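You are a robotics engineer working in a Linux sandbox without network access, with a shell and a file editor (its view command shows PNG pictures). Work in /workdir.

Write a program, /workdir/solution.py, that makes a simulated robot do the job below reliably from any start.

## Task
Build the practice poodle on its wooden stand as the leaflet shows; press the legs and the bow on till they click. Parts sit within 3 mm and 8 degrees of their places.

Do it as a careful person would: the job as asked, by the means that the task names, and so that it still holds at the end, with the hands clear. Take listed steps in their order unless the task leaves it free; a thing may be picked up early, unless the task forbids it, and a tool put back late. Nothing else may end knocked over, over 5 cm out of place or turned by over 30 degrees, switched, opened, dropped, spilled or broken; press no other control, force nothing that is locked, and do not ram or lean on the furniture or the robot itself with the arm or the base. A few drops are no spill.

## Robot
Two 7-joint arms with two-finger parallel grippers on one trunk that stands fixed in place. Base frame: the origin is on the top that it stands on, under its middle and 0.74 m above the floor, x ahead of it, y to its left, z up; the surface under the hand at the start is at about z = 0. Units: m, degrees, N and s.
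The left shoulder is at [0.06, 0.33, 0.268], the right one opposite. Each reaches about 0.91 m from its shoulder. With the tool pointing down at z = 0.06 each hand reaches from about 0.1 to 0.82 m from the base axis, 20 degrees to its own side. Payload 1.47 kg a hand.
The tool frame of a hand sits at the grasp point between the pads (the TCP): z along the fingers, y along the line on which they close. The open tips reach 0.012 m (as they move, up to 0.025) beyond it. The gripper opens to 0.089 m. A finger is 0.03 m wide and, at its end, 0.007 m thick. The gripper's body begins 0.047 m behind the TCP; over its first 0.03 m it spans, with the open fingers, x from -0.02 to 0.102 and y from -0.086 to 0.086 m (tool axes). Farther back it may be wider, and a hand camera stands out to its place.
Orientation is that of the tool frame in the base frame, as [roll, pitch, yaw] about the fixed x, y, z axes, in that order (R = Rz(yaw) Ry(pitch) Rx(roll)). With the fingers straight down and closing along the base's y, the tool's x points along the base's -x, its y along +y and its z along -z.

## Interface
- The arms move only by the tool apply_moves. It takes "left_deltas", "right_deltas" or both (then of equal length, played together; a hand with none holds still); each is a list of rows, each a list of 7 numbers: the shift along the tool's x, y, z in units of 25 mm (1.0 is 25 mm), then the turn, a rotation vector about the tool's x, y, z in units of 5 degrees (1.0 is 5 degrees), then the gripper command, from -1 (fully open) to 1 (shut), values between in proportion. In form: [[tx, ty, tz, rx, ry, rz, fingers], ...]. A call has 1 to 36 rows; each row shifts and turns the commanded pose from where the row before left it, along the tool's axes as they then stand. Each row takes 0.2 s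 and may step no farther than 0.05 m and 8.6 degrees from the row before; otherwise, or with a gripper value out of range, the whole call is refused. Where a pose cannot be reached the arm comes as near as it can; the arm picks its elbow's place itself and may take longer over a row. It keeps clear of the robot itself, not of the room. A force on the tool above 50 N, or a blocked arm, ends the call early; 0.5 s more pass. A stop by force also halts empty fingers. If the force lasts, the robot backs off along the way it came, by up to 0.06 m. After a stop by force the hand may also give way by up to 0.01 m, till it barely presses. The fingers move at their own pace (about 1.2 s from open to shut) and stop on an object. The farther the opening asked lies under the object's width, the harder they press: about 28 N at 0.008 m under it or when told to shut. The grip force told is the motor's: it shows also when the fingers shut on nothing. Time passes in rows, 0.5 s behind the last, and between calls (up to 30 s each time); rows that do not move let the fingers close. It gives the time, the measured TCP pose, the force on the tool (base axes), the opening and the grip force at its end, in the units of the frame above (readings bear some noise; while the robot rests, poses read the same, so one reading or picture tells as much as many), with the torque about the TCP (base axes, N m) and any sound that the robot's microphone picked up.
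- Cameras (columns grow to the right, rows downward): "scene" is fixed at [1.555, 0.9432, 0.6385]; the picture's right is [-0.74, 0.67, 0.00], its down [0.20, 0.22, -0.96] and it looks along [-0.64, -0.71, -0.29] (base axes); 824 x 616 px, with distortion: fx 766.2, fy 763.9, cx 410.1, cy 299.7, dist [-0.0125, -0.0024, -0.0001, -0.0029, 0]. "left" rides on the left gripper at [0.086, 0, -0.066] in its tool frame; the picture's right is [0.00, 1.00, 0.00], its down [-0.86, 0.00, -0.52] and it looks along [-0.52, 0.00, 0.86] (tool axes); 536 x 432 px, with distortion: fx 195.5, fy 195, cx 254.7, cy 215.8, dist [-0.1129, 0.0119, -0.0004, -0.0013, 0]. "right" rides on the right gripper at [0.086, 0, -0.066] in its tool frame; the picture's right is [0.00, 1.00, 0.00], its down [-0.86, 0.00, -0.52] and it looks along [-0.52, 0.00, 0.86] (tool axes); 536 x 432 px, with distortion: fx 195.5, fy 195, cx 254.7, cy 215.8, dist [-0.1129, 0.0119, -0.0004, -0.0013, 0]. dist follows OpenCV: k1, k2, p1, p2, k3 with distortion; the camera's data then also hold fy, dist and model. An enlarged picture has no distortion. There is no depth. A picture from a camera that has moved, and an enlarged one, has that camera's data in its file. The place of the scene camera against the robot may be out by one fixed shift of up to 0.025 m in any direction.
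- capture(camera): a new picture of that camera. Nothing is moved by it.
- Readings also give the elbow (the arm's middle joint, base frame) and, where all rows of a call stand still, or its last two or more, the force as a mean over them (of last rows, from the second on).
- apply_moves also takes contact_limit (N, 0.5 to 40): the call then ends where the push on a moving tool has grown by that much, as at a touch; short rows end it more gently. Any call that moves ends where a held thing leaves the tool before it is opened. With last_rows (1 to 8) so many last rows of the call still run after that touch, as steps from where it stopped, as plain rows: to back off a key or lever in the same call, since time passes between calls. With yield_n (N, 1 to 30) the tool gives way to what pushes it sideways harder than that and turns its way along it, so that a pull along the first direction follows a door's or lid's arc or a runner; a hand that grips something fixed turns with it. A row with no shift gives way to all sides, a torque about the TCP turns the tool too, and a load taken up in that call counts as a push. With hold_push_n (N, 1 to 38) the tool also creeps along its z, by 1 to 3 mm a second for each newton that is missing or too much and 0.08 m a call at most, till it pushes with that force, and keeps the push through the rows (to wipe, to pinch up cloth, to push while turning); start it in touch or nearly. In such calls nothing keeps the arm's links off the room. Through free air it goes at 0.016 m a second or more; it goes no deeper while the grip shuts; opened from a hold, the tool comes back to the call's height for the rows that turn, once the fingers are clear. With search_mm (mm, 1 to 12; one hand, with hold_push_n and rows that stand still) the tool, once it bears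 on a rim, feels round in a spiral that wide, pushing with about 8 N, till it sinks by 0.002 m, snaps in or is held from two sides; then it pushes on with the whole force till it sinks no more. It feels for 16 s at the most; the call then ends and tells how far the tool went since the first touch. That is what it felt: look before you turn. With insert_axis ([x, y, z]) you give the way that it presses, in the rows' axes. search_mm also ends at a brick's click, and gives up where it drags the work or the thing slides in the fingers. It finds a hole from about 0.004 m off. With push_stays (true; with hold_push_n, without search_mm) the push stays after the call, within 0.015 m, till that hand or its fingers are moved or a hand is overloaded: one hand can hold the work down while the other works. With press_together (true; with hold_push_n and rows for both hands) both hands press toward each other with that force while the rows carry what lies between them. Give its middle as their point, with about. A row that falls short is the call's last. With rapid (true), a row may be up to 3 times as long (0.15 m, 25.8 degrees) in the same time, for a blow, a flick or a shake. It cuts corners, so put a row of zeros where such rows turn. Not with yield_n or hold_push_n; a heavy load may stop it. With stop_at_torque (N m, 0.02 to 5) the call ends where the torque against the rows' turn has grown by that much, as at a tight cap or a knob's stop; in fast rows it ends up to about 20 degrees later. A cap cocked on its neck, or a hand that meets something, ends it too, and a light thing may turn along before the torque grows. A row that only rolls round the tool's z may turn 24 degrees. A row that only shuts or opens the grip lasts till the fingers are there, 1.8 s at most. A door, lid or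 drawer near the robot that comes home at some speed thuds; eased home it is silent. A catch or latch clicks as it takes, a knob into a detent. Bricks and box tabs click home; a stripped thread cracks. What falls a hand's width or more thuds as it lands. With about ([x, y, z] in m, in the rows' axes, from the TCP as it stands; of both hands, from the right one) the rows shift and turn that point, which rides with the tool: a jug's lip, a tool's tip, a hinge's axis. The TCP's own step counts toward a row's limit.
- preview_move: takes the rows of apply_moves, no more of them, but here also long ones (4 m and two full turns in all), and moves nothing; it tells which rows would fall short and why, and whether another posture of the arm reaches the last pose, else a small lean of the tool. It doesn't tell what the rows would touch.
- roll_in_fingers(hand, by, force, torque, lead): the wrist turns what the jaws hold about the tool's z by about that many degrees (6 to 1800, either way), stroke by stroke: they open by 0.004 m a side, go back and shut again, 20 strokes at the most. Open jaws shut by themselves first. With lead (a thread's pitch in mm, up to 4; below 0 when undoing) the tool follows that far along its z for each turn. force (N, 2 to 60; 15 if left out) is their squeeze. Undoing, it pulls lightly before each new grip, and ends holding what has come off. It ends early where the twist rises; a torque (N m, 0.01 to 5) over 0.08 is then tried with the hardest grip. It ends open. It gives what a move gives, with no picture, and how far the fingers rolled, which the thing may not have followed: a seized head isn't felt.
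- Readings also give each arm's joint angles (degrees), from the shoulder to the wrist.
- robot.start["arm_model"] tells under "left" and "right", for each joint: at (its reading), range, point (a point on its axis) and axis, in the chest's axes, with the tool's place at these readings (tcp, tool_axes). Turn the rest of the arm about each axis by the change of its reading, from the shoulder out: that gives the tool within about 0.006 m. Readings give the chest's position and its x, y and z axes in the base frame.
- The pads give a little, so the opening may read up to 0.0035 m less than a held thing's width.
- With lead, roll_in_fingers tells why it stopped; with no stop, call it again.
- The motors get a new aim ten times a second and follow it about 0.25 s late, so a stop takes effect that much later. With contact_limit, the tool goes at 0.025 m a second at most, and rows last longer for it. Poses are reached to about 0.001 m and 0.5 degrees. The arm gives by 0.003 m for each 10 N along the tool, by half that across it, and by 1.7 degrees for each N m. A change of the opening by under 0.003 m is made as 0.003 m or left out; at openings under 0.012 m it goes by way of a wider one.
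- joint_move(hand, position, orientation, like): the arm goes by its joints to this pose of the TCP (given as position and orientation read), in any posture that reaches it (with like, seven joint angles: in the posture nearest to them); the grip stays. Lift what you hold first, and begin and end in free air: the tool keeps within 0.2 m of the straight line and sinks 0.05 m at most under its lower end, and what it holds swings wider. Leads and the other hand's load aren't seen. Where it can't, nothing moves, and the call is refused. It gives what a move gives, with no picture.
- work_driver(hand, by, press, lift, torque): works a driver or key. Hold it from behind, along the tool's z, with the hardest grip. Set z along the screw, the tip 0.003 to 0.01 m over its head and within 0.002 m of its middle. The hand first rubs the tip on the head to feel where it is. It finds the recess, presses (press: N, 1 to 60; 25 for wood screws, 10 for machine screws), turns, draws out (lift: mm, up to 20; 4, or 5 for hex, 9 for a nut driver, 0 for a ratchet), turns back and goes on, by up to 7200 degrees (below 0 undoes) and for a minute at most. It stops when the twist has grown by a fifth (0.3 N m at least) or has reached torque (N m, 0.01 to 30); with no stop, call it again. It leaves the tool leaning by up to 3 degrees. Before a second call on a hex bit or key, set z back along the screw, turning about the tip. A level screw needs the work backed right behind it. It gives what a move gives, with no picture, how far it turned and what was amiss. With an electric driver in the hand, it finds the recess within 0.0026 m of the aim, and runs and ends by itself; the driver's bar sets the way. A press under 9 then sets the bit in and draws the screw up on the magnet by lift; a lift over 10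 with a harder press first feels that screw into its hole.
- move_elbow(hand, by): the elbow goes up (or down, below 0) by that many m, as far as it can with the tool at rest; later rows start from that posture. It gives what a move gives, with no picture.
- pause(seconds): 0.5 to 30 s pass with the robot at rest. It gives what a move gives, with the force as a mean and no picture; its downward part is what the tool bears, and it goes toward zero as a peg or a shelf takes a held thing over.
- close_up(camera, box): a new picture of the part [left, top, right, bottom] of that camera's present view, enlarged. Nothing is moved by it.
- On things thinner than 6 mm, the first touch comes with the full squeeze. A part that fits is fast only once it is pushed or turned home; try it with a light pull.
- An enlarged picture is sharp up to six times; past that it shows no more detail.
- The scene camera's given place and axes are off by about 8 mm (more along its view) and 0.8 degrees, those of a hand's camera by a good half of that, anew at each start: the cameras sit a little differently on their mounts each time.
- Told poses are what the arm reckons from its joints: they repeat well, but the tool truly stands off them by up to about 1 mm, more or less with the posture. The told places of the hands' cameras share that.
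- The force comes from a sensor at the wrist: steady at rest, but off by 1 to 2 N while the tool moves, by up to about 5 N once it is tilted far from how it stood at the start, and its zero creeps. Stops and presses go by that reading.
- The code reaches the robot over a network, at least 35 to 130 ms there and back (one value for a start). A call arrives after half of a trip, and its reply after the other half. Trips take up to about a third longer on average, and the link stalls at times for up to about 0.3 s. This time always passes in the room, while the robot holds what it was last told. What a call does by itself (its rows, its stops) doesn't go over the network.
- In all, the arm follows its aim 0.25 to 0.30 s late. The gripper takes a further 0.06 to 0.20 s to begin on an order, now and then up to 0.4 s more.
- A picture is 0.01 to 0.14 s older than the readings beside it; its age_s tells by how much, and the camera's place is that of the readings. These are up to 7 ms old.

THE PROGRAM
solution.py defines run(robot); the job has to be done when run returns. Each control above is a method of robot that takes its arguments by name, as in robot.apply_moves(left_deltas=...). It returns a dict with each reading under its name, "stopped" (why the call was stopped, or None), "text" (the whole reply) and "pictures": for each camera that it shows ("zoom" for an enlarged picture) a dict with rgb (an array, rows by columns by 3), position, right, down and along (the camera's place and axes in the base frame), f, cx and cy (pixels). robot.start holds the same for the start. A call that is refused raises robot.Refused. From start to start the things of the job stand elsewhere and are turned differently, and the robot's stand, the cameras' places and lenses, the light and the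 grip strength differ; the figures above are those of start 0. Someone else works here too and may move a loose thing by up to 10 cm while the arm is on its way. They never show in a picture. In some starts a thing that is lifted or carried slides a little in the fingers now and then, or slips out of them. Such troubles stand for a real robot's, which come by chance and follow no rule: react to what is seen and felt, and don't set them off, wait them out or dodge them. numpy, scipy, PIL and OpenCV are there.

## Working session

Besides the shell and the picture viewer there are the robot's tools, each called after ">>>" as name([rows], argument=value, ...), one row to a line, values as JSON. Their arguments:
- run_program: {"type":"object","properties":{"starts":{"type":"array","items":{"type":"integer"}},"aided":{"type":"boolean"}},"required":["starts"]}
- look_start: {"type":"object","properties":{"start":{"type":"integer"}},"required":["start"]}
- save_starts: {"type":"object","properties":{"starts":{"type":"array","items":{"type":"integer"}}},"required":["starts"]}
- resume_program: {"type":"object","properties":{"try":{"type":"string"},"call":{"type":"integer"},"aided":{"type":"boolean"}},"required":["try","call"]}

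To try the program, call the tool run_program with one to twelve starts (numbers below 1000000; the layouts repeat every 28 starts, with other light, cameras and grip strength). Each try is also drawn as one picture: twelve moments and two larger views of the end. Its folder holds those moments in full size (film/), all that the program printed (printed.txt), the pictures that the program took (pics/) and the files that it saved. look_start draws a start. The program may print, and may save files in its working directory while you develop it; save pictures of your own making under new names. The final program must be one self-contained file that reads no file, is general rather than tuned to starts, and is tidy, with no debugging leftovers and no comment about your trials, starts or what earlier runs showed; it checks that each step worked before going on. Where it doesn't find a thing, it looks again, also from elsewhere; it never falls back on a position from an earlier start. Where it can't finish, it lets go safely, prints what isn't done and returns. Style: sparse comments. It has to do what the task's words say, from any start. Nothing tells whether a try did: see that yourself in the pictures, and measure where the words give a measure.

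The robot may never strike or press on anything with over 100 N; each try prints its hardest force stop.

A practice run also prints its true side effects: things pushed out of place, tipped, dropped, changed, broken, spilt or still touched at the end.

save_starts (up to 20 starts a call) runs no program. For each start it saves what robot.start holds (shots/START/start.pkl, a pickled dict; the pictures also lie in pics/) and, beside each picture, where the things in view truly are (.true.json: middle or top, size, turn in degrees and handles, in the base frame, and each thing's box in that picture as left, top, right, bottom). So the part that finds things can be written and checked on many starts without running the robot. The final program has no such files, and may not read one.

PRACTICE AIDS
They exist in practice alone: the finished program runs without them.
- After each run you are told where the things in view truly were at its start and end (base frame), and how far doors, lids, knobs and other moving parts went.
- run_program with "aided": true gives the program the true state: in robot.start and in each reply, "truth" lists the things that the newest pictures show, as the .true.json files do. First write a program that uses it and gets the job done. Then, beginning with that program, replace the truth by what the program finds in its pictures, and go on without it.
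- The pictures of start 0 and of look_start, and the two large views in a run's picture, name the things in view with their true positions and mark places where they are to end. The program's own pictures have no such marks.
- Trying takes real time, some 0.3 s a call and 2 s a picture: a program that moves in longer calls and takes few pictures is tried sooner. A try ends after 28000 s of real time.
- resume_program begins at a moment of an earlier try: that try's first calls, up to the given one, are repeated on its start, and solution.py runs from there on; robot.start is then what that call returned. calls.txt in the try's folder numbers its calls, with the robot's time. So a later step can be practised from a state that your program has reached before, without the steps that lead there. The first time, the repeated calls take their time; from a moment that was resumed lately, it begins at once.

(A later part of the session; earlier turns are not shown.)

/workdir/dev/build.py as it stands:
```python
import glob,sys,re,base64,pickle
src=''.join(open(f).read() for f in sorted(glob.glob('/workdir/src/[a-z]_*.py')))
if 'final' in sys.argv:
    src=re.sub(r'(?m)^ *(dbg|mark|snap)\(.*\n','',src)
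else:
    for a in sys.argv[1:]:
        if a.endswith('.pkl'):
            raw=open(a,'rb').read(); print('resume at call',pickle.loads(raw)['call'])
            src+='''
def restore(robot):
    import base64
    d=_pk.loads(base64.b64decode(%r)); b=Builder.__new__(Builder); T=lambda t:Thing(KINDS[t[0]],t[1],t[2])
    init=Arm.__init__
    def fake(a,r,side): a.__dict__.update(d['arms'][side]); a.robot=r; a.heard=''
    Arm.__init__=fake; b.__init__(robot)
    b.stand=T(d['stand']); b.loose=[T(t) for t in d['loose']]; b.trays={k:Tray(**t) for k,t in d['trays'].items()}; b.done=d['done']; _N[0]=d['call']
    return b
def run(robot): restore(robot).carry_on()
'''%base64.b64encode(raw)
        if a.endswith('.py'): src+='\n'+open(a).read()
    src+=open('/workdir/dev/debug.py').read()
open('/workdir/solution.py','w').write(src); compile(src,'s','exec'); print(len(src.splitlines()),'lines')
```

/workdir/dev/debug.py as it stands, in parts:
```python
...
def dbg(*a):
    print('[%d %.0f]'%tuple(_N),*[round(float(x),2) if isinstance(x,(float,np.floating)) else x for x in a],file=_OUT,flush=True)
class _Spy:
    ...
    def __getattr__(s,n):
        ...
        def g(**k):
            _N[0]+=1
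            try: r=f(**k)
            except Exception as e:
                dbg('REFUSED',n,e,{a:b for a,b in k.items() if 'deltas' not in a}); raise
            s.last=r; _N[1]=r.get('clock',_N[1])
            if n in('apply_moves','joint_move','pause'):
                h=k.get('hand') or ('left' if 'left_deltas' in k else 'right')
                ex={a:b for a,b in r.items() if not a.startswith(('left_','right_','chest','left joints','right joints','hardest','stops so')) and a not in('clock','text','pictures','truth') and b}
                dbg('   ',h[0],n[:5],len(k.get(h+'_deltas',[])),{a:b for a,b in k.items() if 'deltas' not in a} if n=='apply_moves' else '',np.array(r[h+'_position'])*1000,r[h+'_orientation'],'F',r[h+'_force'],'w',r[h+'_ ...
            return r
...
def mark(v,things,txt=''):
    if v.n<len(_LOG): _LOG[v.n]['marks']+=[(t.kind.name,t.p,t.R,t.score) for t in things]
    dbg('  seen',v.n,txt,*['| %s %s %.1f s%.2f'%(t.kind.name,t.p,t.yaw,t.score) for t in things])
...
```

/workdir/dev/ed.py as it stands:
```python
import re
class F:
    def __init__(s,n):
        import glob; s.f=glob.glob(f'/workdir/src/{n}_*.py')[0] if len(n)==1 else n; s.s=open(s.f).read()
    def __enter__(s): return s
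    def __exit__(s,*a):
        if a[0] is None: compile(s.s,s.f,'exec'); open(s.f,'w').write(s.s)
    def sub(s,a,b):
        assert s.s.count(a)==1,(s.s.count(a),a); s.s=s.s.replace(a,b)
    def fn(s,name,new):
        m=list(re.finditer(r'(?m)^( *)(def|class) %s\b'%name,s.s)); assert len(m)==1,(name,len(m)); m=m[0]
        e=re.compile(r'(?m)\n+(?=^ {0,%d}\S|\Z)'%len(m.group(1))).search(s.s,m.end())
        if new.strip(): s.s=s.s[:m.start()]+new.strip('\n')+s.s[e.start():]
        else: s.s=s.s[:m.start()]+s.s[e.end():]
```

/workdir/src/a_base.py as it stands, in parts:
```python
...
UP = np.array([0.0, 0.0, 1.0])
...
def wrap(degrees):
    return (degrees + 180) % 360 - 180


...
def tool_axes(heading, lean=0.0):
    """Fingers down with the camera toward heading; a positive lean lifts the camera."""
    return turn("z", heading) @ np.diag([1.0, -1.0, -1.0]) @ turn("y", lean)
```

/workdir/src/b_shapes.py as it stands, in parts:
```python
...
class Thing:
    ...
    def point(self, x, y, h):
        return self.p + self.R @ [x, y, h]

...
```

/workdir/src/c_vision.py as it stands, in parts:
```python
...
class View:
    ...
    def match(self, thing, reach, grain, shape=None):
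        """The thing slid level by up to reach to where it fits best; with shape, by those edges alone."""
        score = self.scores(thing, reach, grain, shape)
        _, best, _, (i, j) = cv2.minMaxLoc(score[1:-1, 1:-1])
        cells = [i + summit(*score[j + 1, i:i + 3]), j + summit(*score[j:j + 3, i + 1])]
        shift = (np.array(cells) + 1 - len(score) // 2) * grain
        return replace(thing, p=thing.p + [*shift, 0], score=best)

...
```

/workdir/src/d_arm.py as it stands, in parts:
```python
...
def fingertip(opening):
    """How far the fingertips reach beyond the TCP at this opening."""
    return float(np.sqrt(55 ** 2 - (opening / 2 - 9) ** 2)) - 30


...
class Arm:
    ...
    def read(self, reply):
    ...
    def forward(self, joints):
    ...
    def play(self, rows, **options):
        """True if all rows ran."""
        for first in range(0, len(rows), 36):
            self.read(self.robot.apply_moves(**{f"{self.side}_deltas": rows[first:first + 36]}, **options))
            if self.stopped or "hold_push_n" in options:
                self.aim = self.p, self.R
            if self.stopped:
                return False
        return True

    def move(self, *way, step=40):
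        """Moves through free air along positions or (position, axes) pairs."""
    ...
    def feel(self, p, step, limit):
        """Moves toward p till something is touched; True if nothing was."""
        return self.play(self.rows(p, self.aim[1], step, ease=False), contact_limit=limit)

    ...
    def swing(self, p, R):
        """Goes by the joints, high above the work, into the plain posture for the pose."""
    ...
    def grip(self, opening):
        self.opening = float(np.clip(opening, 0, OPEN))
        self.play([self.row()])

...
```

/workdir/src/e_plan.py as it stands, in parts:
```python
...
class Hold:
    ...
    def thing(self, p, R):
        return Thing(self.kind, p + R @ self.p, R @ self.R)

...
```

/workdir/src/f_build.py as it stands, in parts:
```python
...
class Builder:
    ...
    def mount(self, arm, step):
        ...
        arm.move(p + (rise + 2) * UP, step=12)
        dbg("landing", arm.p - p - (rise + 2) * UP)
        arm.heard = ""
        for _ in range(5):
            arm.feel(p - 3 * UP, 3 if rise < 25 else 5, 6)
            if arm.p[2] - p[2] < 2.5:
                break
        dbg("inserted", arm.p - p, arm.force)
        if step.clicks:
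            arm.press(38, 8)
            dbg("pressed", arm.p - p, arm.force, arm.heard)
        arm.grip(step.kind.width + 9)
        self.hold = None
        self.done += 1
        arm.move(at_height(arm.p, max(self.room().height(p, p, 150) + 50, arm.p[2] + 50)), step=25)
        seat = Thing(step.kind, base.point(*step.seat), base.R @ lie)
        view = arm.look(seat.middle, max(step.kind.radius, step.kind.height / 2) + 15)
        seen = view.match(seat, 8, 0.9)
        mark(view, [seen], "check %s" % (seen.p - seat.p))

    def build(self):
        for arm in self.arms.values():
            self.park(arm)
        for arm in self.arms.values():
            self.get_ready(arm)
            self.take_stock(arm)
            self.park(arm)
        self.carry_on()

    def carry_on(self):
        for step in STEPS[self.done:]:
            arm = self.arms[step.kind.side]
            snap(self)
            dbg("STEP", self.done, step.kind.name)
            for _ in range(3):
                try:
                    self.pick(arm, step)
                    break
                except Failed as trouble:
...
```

View /workdir/runs/013_start0/film.png

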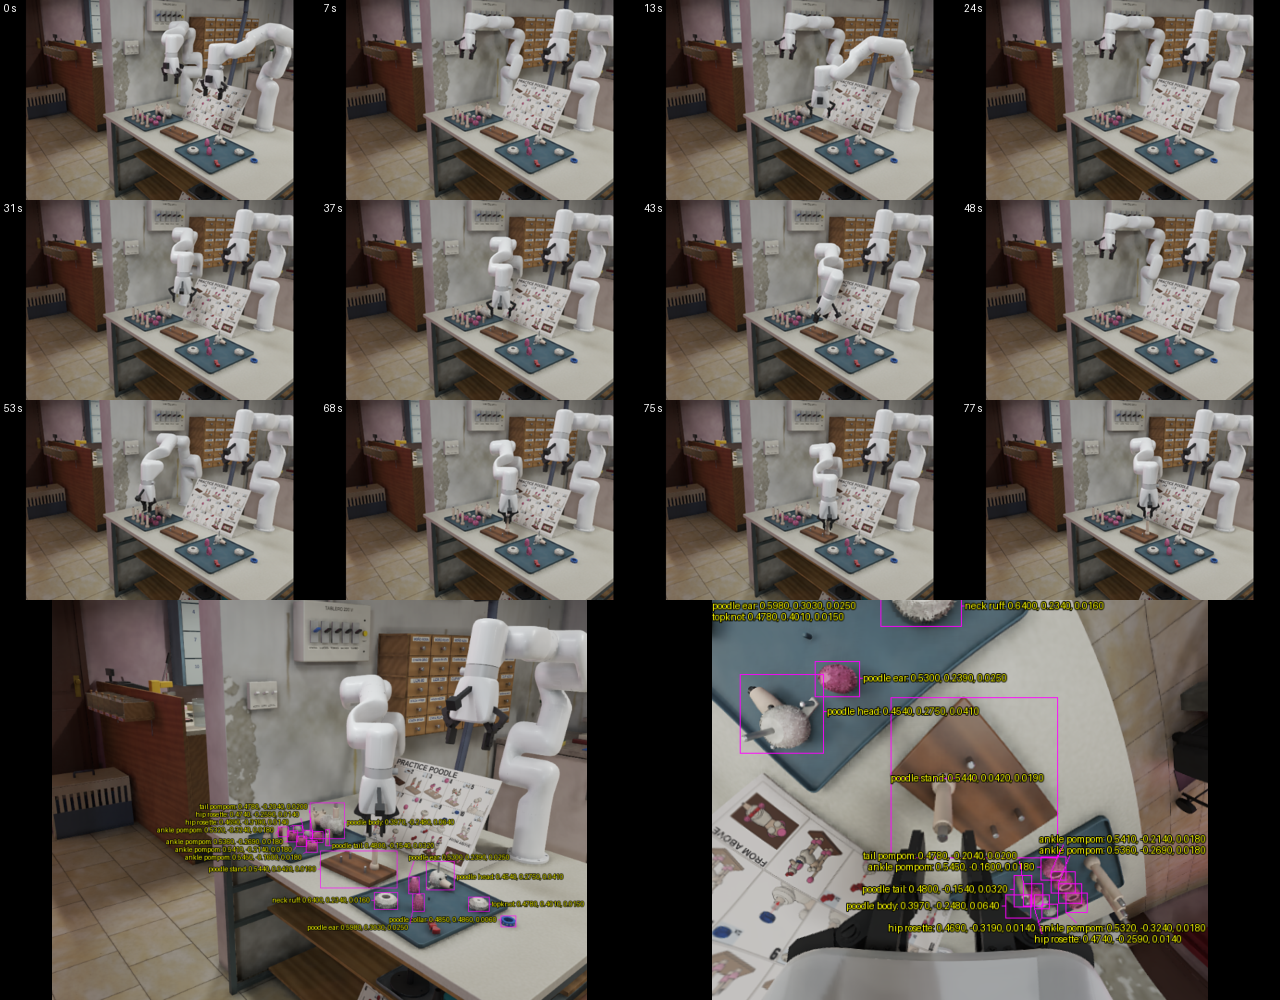

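```bash
cd /workdir && for s in 0 7; do grep -n -B2 -A2 "pressed" runs/011_start$s/log.txt | cut -c1-220; done; grep -n "F \[" runs/00[3-9]*/printed.txt | head -0; ls runs/005_start4 runs/007_start7
```

```text
114-[50 77] inserted False [-0.   0.1 17.3] [-0.4  0.   0.1]
115-[51 84]     r apply 32 {'contact_limit': 36} [524.4  90.3  92.5] [179.8, -0.5, 45.3] F [-8.9, -8.3, 21.9] w 16.1 28.4 [31, 38, 14, 86, -11, 56, 3] {'heard': 'snap', 'hardest press of base, trunk or arm so far': '252 
116:[51 84] pressed [ 0.6  1.1 -0.5] [-8.9 -8.3 21.9]
117-[52 85]     r apply 3 {} [523.8  89.6  92.1] [-179.9, -0.2, 45.2] F [0.7, 1.1, -1.6] w 16.1 27.7 [31, 38, 14, 86, -10, 56, 3] {'hardest press of base, trunk or arm so far': '252 N', 'stops so far': 3}
118-[53 86]     r apply 2 {} [523.8  89.   92.7] [-179.9, 0.3, 45.2] F [0.1, 0.4, 0.0] w 24.4 0.1 [31, 39, 14, 85, -10, 57, 3] {'hardest press of base, trunk or arm so far': '252 N', 'stops so far': 3}
--
170-[75 116] inserted False [-0.4 -0.1  1.1] [-0.2  0.2  0.4]
171-[76 120]     r apply 16 {'contact_limit': 36} [525.8  -5.7  93.8] [-179.9, -0.3, 30.2] F [-8.3, -5.5, 23.1] w 16.1 28.2 [25, 27, 10, 103, -6, 49, 9] {'hardest press of base, trunk or arm so far': '252 N', 'stops so f
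172:[76 120] pressed [1. 1. 1.] [-8.3 -5.5 23.1]
173-[77 121]     r apply 3 {} [525.5  -6.2  94.3] [-179.9, -0.5, 30.7] F [2.4, 2.3, -0.2] w 16.1 27.5 [25, 27, 10, 104, -6, 48, 8] {'hardest press of base, trunk or arm so far': '252 N', 'stops so far': 3}
174-[78 122]     r apply 2 {} [524.6  -7.   93.3] [179.9, 0.0, 30.7] F [0.2, 0.3, -0.1] w 24.4 0.0 [25, 27, 10, 103, -6, 49, 8] {'hardest press of base, trunk or arm so far': '252 N', 'stops so far': 3}
--
223-[98 150] inserted False [ 0.2 -0.  17.3] [ 0.3  0.1 -0.1]
224-[99 156]     r apply 32 {'contact_limit': 36} [565.4  91.   93.9] [-179.9, -0.5, 45.4] F [-6.4, -5.2, 20.6] w 15.6 27.7 [30, 45, 13, 74, -10, 60, 0] {'hardest press of base, trunk or arm so far': '252 N', 'stops so f
225:[99 156] pressed [1.3 1.4 0.3] [-6.4 -5.2 20.6]
226-[100 158]     r apply 3 {} [565.1  90.5  94.7] [-179.9, -0.8, 45.4] F [1.9, 2.2, 2.1] w 15.6 27.5 [30, 44, 13, 75, -10, 60, 0] {'hardest press of base, trunk or arm so far': '252 N', 'stops so far': 3}
227-[101 159]     r apply 2 {} [564.2  89.8  93.4] [180.0, 0.2, 45.4] F [0.1, 0.2, 0.1] w 24.4 0.1 [31, 45, 13, 74, -10, 61, 0] {'hardest press of base, trunk or arm so far': '252 N', 'stops so far': 3}
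--
277-[123 189] inserted False [-0.1  0.2  1.5] [0.  0.2 0.4]
278-[124 193]     r apply 16 {'contact_limit': 36} [565.9  -5.2  93.8] [179.9, -0.2, 30.4] F [-9.9, -7.0, 24.1] w 16.1 28.0 [24, 33, 9, 93, -6, 53, 6] {'hardest press of base, trunk or arm so far': '252 N', 'stops so far
279:[124 193] pressed [1.2 1.2 1.1] [-9.9 -7.  24.1]
280-[125 194]     r apply 3 {} [565.7  -5.3  94.3] [180.0, -0.5, 30.3] F [0.7, 0.3, 3.2] w 16.1 28.1 [24, 33, 9, 94, -6, 52, 6] {'hardest press of base, trunk or arm so far': '252 N', 'stops so far': 3}
281-[126 195]     r apply 2 {} [564.9  -6.1  91.9] [179.8, -0.2, 30.4] F [-0.1, 0.3, 0.0] w 24.4 0.0 [24, 33, 9, 94, -7, 52, 6] {'hardest press of base, trunk or arm so far': '252 N', 'stops so far': 3}
114-[50 80] inserted False [ 0.3  0.2 17.7] [-0.2 -0.3  0.7]
115-[51 87]     r apply 32 {'contact_limit': 36} [466.  141.6  94.6] [179.9, -0.3, 45.7] F [-8.9, -11.0, 25.3] w 16.1 27.8 [39, 37, 13, 87, -9, 55, 9] {'hardest press of base, trunk or arm so far': '112 N', 'stops so far
116:[51 87] pressed [0.8 1.4 1. ] [ -8.9 -11.   25.3]
117-[52 88]     r apply 3 {} [466.2 141.2  95. ] [-179.7, -0.4, 46.2] F [1.0, 0.9, 2.7] w 16.1 28.5 [38, 37, 13, 87, -9, 55, 8] {'hardest press of base, trunk or arm so far': '112 N', 'stops so far': 3}
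118-[53 90]     r apply 2 {} [465.8 140.4  93.9] [-179.9, 0.0, 46.2] F [0.1, 0.3, 0.4] w 24.4 0.1 [38, 37, 13, 87, -9, 56, 8] {'hardest press of base, trunk or arm so far': '112 N', 'stops so far': 3}
--
168-[73 116] inserted False [ 0.   0.3 17.4] [0.  0.1 0.8]
169-[74 124]     r apply 32 {'contact_limit': 36} [468.3  45.5  94.1] [180.0, 0.0, 45.9] F [-10.0, -9.4, 27.2] w 15.6 28.1 [30, 25, 13, 106, -7, 48, 1] {'hardest press of base, trunk or arm so far': '112 N', 'stops so fa
170:[74 124] pressed [1.3 1.3 1. ] [-10.   -9.4  27.2]
171-[75 125]     r apply 3 {} [467.9  45.4  94.6] [179.9, -0.3, 45.9] F [0.5, -0.1, 3.6] w 15.6 27.9 [30, 25, 13, 107, -7, 48, 2] {'hardest press of base, trunk or arm so far': '112 N', 'stops so far': 3}
172-[76 126]     r apply 2 {} [467.4  44.7  92.9] [-179.6, -0.1, 45.9] F [-0.1, 0.2, 0.7] w 24.4 0.1 [30, 25, 13, 107, -7, 48, 1] {'hardest press of base, trunk or arm so far': '112 N', 'stops so far': 3}
--
223-[98 158] inserted False [0.3 0.6 1.5] [ 0.  -0.1  1.4]
224-[99 162]     r apply 16 {'contact_limit': 36} [506.2 142.1  93.7] [-179.9, -0.5, 45.8] F [-9.5, -10.3, 23.3] w 15.6 28.1 [38, 43, 12, 77, -9, 59, 6] {'heard': 'snap', 'hardest press of base, trunk or arm so far': '11
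225:[99 162] pressed [0.8 1.  0.4] [ -9.5 -10.3  23.3]
226-[100 163]     r apply 3 {} [505.7 141.8  93.5] [-180.0, -0.5, 46.2] F [-0.4, 0.5, 2.4] w 15.6 27.8 [38, 43, 12, 78, -9, 59, 5] {'hardest press of base, trunk or arm so far': '112 N', 'stops so far': 3}
227-[101 164]     r apply 2 {} [505.9 141.3  92.8] [-180.0, -0.4, 46.2] F [-0.1, -0.2, 0.5] w 24.4 0.1 [38, 43, 12, 78, -9, 59, 5] {'hardest press of base, trunk or arm so far': '112 N', 'stops so far': 3}
--
277-[123 195] inserted False [0.2 0.1 1.5] [-0.3 -0.1  1.3]
278-[124 199]     r apply 16 {'contact_limit': 36} [507.8  45.7  94.7] [-179.9, -0.2, 45.9] F [-10.3, -7.4, 26.6] w 16.1 28.1 [29, 30, 12, 98, -7, 51, 0] {'hardest press of base, trunk or arm so far': '112 N', 'stops so 
279:[124 199] pressed [0.8 0.9 1. ] [-10.3  -7.4  26.6]
280-[125 200]     r apply 3 {} [507.7  45.5  95.1] [-179.8, -0.4, 45.9] F [-0.3, 0.5, 3.6] w 16.1 27.7 [29, 30, 12, 98, -7, 51, 0] {'hardest press of base, trunk or arm so far': '112 N', 'stops so far': 3}
281-[126 202]     r apply 2 {} [507.4  44.7  93.1] [-179.8, -0.4, 46.4] F [-0.1, -0.2, 0.8] w 24.4 0.0 [29, 30, 12, 99, -7, 50, -1] {'hardest press of base, trunk or arm so far': '112 N', 'stops so far': 3}
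runs/005_start4:
calls.txt
film.png
log.pkl
printed.txt
solution.py

runs/007_start7:
calls.txt
film.png
log.pkl
printed.txt
solution.py
```

```bash
cd /workdir && cat > /tmp/e.py <<'EOF'
exec(open('/workdir/dev/ed.py').read())
with F('d') as f:
    f.fn('press','''
    def press(self, force):
        """Pushes straight down on what the hand touches; the aim slants the way that the joints give."""
        tcp, _, axes, points = self.forward(self.joints)
        levers = np.cross(axes, tcp - points)
        way = levers.T @ levers[:, 2]
        self.feel(self.aim[0] - (force + 4) * way / way[2], 3, force)
''')
    f.sub('''            if self.stopped or "hold_push_n" in options:
                self.aim = self.p, self.R
            if self.stopped:
                return False
''','''            if self.stopped:
                self.aim = self.p, self.R
                return False
''')
with F('f') as f:
    f.sub('''        if step.clicks:
            arm.press(38, 8)
            dbg("pressed", arm.p - p, arm.force, arm.heard)
''','')
    f.sub('''        mark(view, [seen], "check %s" % (seen.p - seat.p))
''','''        mark(view, [seen], "check %s" % (seen.p - seat.p))
        if step.clicks and "snap" not in arm.heard:
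            self.click(arm, seat)

    def click(self, arm, thing):
        top = thing.point(0, 0, 16 if thing.kind.name == "bow" else thing.kind.height) + fingertip(0) * UP
        if thing.kind.name == "bow":
            arm.swing(top + 60 * UP, tool_axes(wrap(thing.yaw + 90) % 180 - 90))
        arm.opening = 0
        arm.move(top + 10 * UP, step=15)
        arm.grip(0)
        arm.feel(top - 4 * UP, 3, 3)
        dbg("touch", arm.p - top)
        for force in (20, 30, 40):
            arm.press(force)
            dbg("pressed", arm.p - top, arm.force, arm.heard)
            if "snap" in arm.heard:
                break
        arm.move(top + 30 * UP)
''')
with F('dev/debug.py') as f:
    f.sub("'hardest','stops so'","'stopped in','stops so'")
    f.sub("ex or '')","{a[:12]:str(b)[:60] for a,b in ex.items()} or '')")
EOF
python /tmp/e.py && python dev/build.py
```

```text
1049 lines
```

>>> run_program(starts=[0,7], aided=true)

```text
start 0: the program ran to its end; ended at 671 s after 494 calls; force stops 0; side effects: none; picture: runs/014_start0/film.png
truly, at the start (base frame, m): poodle stand middle [0.544, 0.042, 0.019], turned -90.0 degrees; ankle pompom middle [0.532, -0.324, 0.018], turned 85.0 degrees; ankle pompom middle [0.536, -0.269, 0.018], turned 85.0 degrees; ankle pompom middle [0.541, -0.214, 0.018], turned 85.0 degrees; ankle pompom middle [0.545, -0.16, 0.018], turned 85.0 degrees; poodle body middle [0.397, -0.248, 0.064], turned 85.0 degrees; hip rosette middle [0.469, -0.319, 0.014], turned 85.0 degrees; hip rosette middle [0.474, -0.259, 0.014], turned 85.0 degrees; poodle tail middle [0.48, -0.154, 0.032], turned 85.0 degrees; tail pompom middle [0.478, -0.204, 0.02], turned 85.0 degrees; neck ruff middle [0.64, 0.234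, 0.016], turned 82.0 degrees; poodle collar middle [0.485, 0.486, 0.006], turned 20.0 degrees; poodle head middle [0.454, 0.275, 0.041], turned 82.0 degrees; poodle ear middle [0.53, 0.239, 0.025], turned 82.0 degrees; poodle ear middle [0.598, 0.303, 0.025], turned 85.0 degrees; topknot middle [0.478, 0.401, 0.015], turned -85.0 degrees
truly, at the end (base frame, m): poodle stand middle [0.544, 0.042, 0.019], turned -90.0 degrees; ankle pompom middle [0.563, -0.005, 0.048], turned 100.0 degrees; ankle pompom middle [0.563, 0.091, 0.048], turned 41.0 degrees; ankle pompom middle [0.523, -0.006, 0.048], turned 177.0 degrees; ankle pompom middle [0.523, 0.09, 0.048], turned 56.0 degrees; poodle body middle [0.544, 0.042, 0.163], turned 91.0 degrees; hip rosette middle [0.56, 0.005, 0.176], turned 85.0 degrees; hip rosette middle [0.529, 0.005, 0.176], turned 23.0 degrees; poodle tail middle [0.545, -0.028, 0.192], turned 117.0 degrees; tail pompom middle [0.546, -0.028, 0.222], turned 101.0 degrees; neck ruff middle [0.544, 0.094, 0.184], turned 68.0 degrees; poodle collar middle [0.544, 0.094, 0.201], turned -55.0 degrees; poodle head middle [0.543, 0.11, 0.245], turned 91.0 degrees; poodle ear middle [0.509, 0.094, 0.233], turned -83.0 degrees; poodle ear middle [0.578, 0.095, 0.233], turned 85.0 degrees; topknot middle [0.544, 0.094, 0.259], turned -175.0 degrees
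something is in the way to the bow
something is in the way to the bow
something is in the way to the bow
real 947 cpu 16 calls [494, 671.2] pics 213

start 7: the program ran to its end; ended at 657 s after 485 calls; force stops 0; side effects: none; picture: runs/014_start7/film.png
truly, at the start (base frame, m): poodle stand middle [0.486, 0.092, 0.019], turned 91.0 degrees; ankle pompom middle [0.553, -0.272, 0.018], turned 94.0 degrees; ankle pompom middle [0.549, -0.217, 0.018], turned 94.0 degrees; ankle pompom middle [0.545, -0.162, 0.018], turned 94.0 degrees; ankle pompom middle [0.541, -0.107, 0.018], turned 94.0 degrees; poodle body middle [0.408, -0.217, 0.064], turned 94.0 degrees; hip rosette middle [0.49, -0.276, 0.014], turned 94.0 degrees; hip rosette middle [0.486, -0.217, 0.014], turned 94.0 degrees; poodle tail middle [0.476, -0.112, 0.032], turned 94.0 degrees; tail pompom middle [0.482, -0.162, 0.02], turned 94.0 degrees; neck ruff middle [0.562, 0.295, 0.016], turned 92.0 degrees; poodle collar middle [0.525, 0.462, 0.01], turned 130.0 degrees; poodle head middle [0.372, 0.304, 0.041], turned 92.0 degrees; poodle ear middle [0.452, 0.281, 0.025], turned 92.0 degrees; poodle ear middle [0.503, 0.341, 0.025], turned -16.0 degrees; topknot middle [0.56, 0.4, 0.015], turned 178.0 degrees
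truly, at the end (base frame, m): poodle stand middle [0.486, 0.092, 0.019], turned 91.0 degrees; ankle pompom middle [0.507, 0.044, 0.048], turned 110.0 degrees; ankle pompom middle [0.505, 0.14, 0.048], turned 50.0 degrees; ankle pompom middle [0.467, 0.043, 0.048], turned 65.0 degrees; ankle pompom middle [0.465, 0.139, 0.048], turned 64.0 degrees; poodle body middle [0.486, 0.092, 0.163], turned 91.0 degrees; hip rosette middle [0.502, 0.055, 0.176], turned 95.0 degrees; hip rosette middle [0.471, 0.055, 0.176], turned 20.0 degrees; poodle tail middle [0.487, 0.022, 0.192], turned 110.0 degrees; tail pompom middle [0.488, 0.022, 0.222], turned 125.0 degrees; neck ruff middle [0.485, 0.144, 0.184], turned 63.0 degrees; poodle collar middle [0.486, 0.144, 0.201], turned 11.0 degrees; poodle head middle [0.486, 0.16, 0.245], turned 91.0 degrees; poodle ear middle [0.452, 0.143, 0.233], turned -89.0 degrees; poodle ear middle [0.52, 0.145, 0.233], turned -13.0 degrees; topknot middle [0.486, 0.144, 0.259], turned 135.0 degrees
real 967 cpu 17 calls [485, 656.6] pics 214
```

```bash
cd /workdir && cat > dev/sum.sh <<'EOF'
#!/bin/bash
# compact per-step summary
python - "$@" <<'PY'
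import sys,re
for d in sys.argv[1:]:
    print('==',d)
    line=''
    for l in open(d+'/log.txt'):
        l=l.rstrip(); m=re.match(r'\[(\d+) (\d+)\] (.*)',l)
        if not m: continue
        t=m.group(3)
        if t.startswith('STEP'):
            print(line); line='%s@%s:'%(t[5:],m.group(1)); continue
        t=re.sub(r'\s+',' ',t).replace('[ ','[').strip()
        if re.match(r'[lr] (apply|joint|pause)',t):
            if 'heard' in t or 'hardest' in t or ('stopped' in t and 'changed' not in t and 'the force on the tool' not in t): line+=' <%s %s>'%(m.group(1),t[t.rfind('{'):][:110])
            continue
        if t.startswith('pic'): continue
        if t.startswith('seen'):
            mm=re.match(r'seen (\d+) (confirm|check|peg|hand)(.*?)\|.* s(\S+)',t)
            if mm: line+=' %s#%s%s%s'%(mm.group(2)[:4],mm.group(1),mm.group(3),mm.group(4))
            continue
        if t.startswith('placing'): continue
        line+=' '+t
    print(line)
PY
EOF
chmod +x dev/sum.sh; dev/sum.sh runs/014_start0
```

```text
== runs/014_start0
 cal left 20 0.07 0.27 [1. -4.6 -2.2 0.1 -0.1 0.4 523.7 90.2 38. 524.3 -5.7 37.9 563.7 90.4 38.1 564.3 -5.5 38. ] cal right 20 0.07 0.2 [1.6 -3.6 -2.5 0.5 0.5 -0.4 523.9 89.4 37.9 524.7 -6.6 38.1 563.9 89.7 37.9 564.7 -6.3 38.1]
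0 leg@32: grasp 9.97 15.0 10.65 conf#16 [-0.2 0. 0. ] 0.73 conf#17 [-0.6 0.2 0. ] 0.70 hold [0.1 -0.3 74.7] 16.1 peg#20 0.83 peg#21 0.70 pegdiff [0.2 0.1 -0. ] landing [-0.2 -0.3 -1.3] inserted [-0.4 -0.1 1.2] [0.4 0.1 0.8] chec#23 [-1. -0.8 0. ] 0.47 touch [0.6 0.1 1.2] <57 {'stopped': 'stopped in row 8 (right hand): the force on the tool changed', 'heard': 'snap'}> pressed [-0.5 -0.7 -0.3] [-0.3 -0.1 0.9] snap
1 leg@58: grasp 9.93 15.0 10.81 conf#26 [-0.4 0. 0. ] 0.74 conf#27 [-0.5 -0. 0. ] 0.70 hold [-0.3 0. 74.5] 16.1 peg#30 0.82 peg#31 0.69 pegdiff [0.1 -0.3 0. ] landing [-0.5 0.2 -0.3] inserted [0.4 0.5 1.4] [0. 0.3 0.4] chec#33 [-1.5 -0.7 0. ] 0.47 touch [-0. 0.3 0.8] pressed [-1.2 -1. 1.2] [0.3 0.2 2. ] <84 {'stopped': 'stopped in row 12 (right hand): the force on the tool change', 'heard': 'snap'}> pressed [-2.1 -1.2 0. ] [-1.3 -0.7 2.8] snap
2 leg@85: grasp 9.89 0.0 10.48 conf#36 [-0.7 0.2 0. ] 0.74 conf#37 [-0.9 0.4 0. ] 0.71 hold [-0.2 0. 74.8] 16.1 peg#40 0.78 peg#41 0.66 pegdiff [-0.3 -0.1 0. ] landing [-0.2 0.5 0. ] inserted [0.2 0.3 2.8] [-0.1 0.5 0.8] chec#43 [-0.9 -0.8 0. ] 0.47 touch [0. 0.3 0.8] <114 {'stopped': 'stopped in row 9 (right hand): the force on the tool changed', 'heard': 'snap'}> pressed [-1.1 -0.7 -0.2] [-0.3 -0.4 1.2] snap
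3 leg@115: grasp 10.0 0.0 15.0 conf#46 [-0.5 0.4 0. ] 0.73 conf#47 [-1.5 -0. -0. ] 0.74 hold [-0.1 0.5 74. ] 16.1 peg#50 0.78 peg#51 0.68 pegdiff [0. -0.1 -0. ] landing [0.1 -0.5 -0.4] inserted [0.3 0. 1.4] [-0.1 0.6 1. ] chec#53 [-0.7 -0.8 0. ] 0.45 touch [1. -0.2 1.2] pressed [-0.3 -0.6 1. ] [-0.1 0.2 1.8] <141 {'stopped': 'stopped in row 11 (right hand): the force on the tool change', 'heard': 'snap'}> pressed [-2.6 -1.8 -0.3] [-0.6 -0.3 1.5] snap
4 ankle pompom@142: grasp 9.19 60.0 15.0 conf#56 [0.1 0.1 -0. ] 0.73 conf#57 [0.1 -0.3 -0. ] 0.63 hold [-0.5 -0. 35.5] 28.1 peg#60 0.77 peg#61 0.69 pegdiff [-0.1 0.1 0. ] landing [0.7 -0. -0.4] inserted [-0.4 -0.4 0.2] [0. 0.8 1.2] chec#63 [-0.9 -0.6 0. ] 0.69
5 ankle pompom@164: grasp 8.53 -60.0 11.64 conf#66 [0.5 0.3 -0. ] 0.78 conf#67 [0.8 0.5 -0. ] 0.77 hold [-0. 0.5 36.1] 27.6 peg#70 0.77 peg#71 0.69 pegdiff [0.1 0. -0. ] landing [-1. 0.4 -0.1] inserted [-0.4 0.5 2.7] [-0.1 0. 0.6] chec#73 [-1.2 -0.1 0. ] 0.68
6 ankle pompom@189: grasp 8.94 60.0 14.95 conf#76 [-0.2 0.3 0. ] 0.73 conf#77 [-0.1 0.1 0. ] 0.65 hold [-0.5 -0.2 35.7] 28.1 peg#80 0.78 peg#81 0.66 pegdiff [0.1 0. -0. ] landing [0.1 0.3 -0.8] inserted [-0.2 1.1 -0.2] [-0.4 0.1 0.8] chec#83 [-0.7 0.6 0. ] 0.64
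7 ankle pompom@211: grasp 9.99 0.0 15.0 conf#86 [0.5 0. -0. ] 0.76 conf#87 [0.9 -0. -0. ] 0.72 hold [-0.3 0.6 35.6] 28.1 peg#90 0.79 peg#91 0.67 pegdiff [-0.4 0.1 0. ] landing [-0.5 0.8 -1.3] inserted [-1.2 -0.1 -0. ] [0.3 0.5 0.9] chec#93 [-1. -0.4 0. ] 0.65
8 body@233: grasp 7.81 265.23 15.0 conf#96 [-0.5 -0. -0. ] 0.53 conf#97 [0.3 0.2 0. ] 0.34 hold [7.8 -0.1 49.3] 55.6 peg#100 0.38 peg#101 0.05 pegdiff [4.5 4.9 -0. ] landing [0.5 -0.4 -0.5] inserted [0.7 0.5 -0.3] [-0.9 0. 2.4] chec#103 [0.9 0.6 0. ] 0.43
9 hip rosette@254: grasp 9.29 45.0 10.35 conf#106 [-0.3 0.2 -0. ] 0.81 conf#107 [-0.4 0.3 -0. ] 0.73 hold [0.2 -0.1 28.5] 23.7 peg#110 0.81 peg#111 0.70 pegdiff [-0.3 -0.1 -0. ] landing [-0.1 0.5 -0.3] inserted [0.3 0.5 1.2] [-0.5 0.1 0.5] chec#113 [1.1 0.1 0. ] 0.48
10 hip rosette@275: grasp 9.97 0.0 14.2 conf#116 [0.1 -0.1 0. ] 0.76 conf#117 [-0.8 -0.5 0. ] 0.64 hold [-0.1 -0.1 28.7] 23.7 peg#120 0.71 peg#121 0.63 pegdiff [-0.2 0. -0. ] landing [-0.1 -0.8 -0.3] inserted [0. 0. -0.4] [-0.5 0.1 0.5] chec#123 [0.9 -0.3 0. ] 0.48
11 tail@296: grasp 9.85 15.0 10.69 conf#126 [0.3 0.3 -0. ] 0.77 conf#127 [-0.5 0.1 0. ] 0.72 hold [-0.2 0.5 49.9] 13.3 peg#130 0.72 peg#131 0.63 pegdiff [-0.1 0.2 0. ] landing [-0.5 0.1 -1. ] inserted [-0.3 0.6 0.2] [-0.4 0. 0.3] chec#133 [0.7 0.9 0. ] 0.48
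12 tail pompom@317: grasp 9.97 15.0 15.0 conf#136 [0.1 -0.1 0. ] 0.92 conf#137 [-0.3 -0. 0. ] 0.85 hold [0.4 -0. 33.1] 27.6 peg#140 0.73 peg#141 0.57 pegdiff [0.2 0. -0. ] landing [0.5 -0.1 -0.2] inserted [0.7 0.1 -0.4] [-1.2 -0.2 3.4] chec#143 [0.5 -0.2 0. ] 0.88
13 neck ruff@339: grasp 9.89 -15.0 15.0 conf#146 [0.2 -0. -0. ] 0.71 conf#147 [0.2 0.1 -0. ] 0.65 hold [-0.3 0.4 28.3] 48.1 peg#150 0.75 peg#151 0.64 pegdiff [0.5 0.1 -0. ] landing [-0.8 -0.3 -0.1] inserted [-0.5 -0.4 -0.9] [-0.1 0.7 2.8] chec#153 [-0.2 -0.5 0. ] 0.44
14 collar@361: grasp 9.5 45.0 10.47 conf#156 [0.2 -0. -0. ] 0.73 conf#157 [-0.3 -0.1 0. ] 0.69 hold [-0.4 -0.7 27.3] 32.8 peg#160 0.80 peg#161 0.55 pegdiff [-0.1 -0.2 0. ] landing [0.7 -0.1 -0.1] inserted [0.7 0.1 -0.4] [0.1 -0.5 0. ] chec#163 [0.3 -0.1 0. ] 0.68
15 head@382: grasp 9.95 -7.51 15.0 conf#166 [-0.6 -0.1 0. ] 0.65 conf#167 [-0.4 0.1 -0. ] 0.46 hold [-0.2 0.3 68.7] 4.7 peg#170 0.89 peg#171 0.34 pegdiff [0.3 -0.3 0. ] landing [0.1 -0. 0. ] inserted [0.3 -0.2 0. ] [-1.1 0.4 4.3] chec#173 [-0.3 -0.3 0. ] 0.38
16 ear@403: grasp 9.92 -15.0 15.0 conf#176 [0.1 0. 0. ] 0.93 conf#177 [0.2 0.1 0. ] 0.84 hold [-6.4 0.6 33.3] 19.2 peg#180 0.30 peg#181 0.58 pegdiff [0.1 1.4 0. ] landing [0.2 0.5 -0.4] inserted [0.2 0.4 -1. ] [-1.7 0.2 4.7] chec#183 [0.2 0.3 0. ] 0.86
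17 ear@425: grasp 9.95 0.0 15.0 conf#186 [0.2 -0.1 -0. ] 0.93 conf#187 [-0.1 0.1 0. ] 0.85 hold [-6.7 0.5 33.1] 19.2 peg#190 0.72 peg#191 0.60 pegdiff [-0.3 -0. 0. ] landing [1. 0.1 -0.2] inserted [1. 0.1 -1.6] [-0.5 -0.4 2.9] chec#193 [-0.1 -0.4 0. ] 0.88
18 topknot@446: grasp 9.0 60.0 13.58 conf#196 [0.7 -0.2 -0. ] 0.65 conf#197 [0.2 -0.4 -0. ] 0.63 hold [-0.4 -0.4 30.7] 38.5 peg#200 0.79 peg#201 0.29 pegdiff [11.5 0.6 0. ] landing [-0.2 0.2 0.3] inserted [0.3 0.1 -0.8] [0.2 -0.3 1.8] chec#203 [1.2 -0.7 0. ] 0.45
19 bow@467: grasp -1.95 139.29 0.71 conf#206 [0. 0.1 0. ] 0.79 TROUBLE something is in the way to the bow grasp -1.9 139.29 0.77 conf#209 [0.3 0. 0. ] 0.78 TROUBLE something is in the way to the bow grasp -1.9 139.29 0.76 conf#212 [0.2 -0.3 -0. ] 0.78 TROUBLE something is in the way to the bow
```

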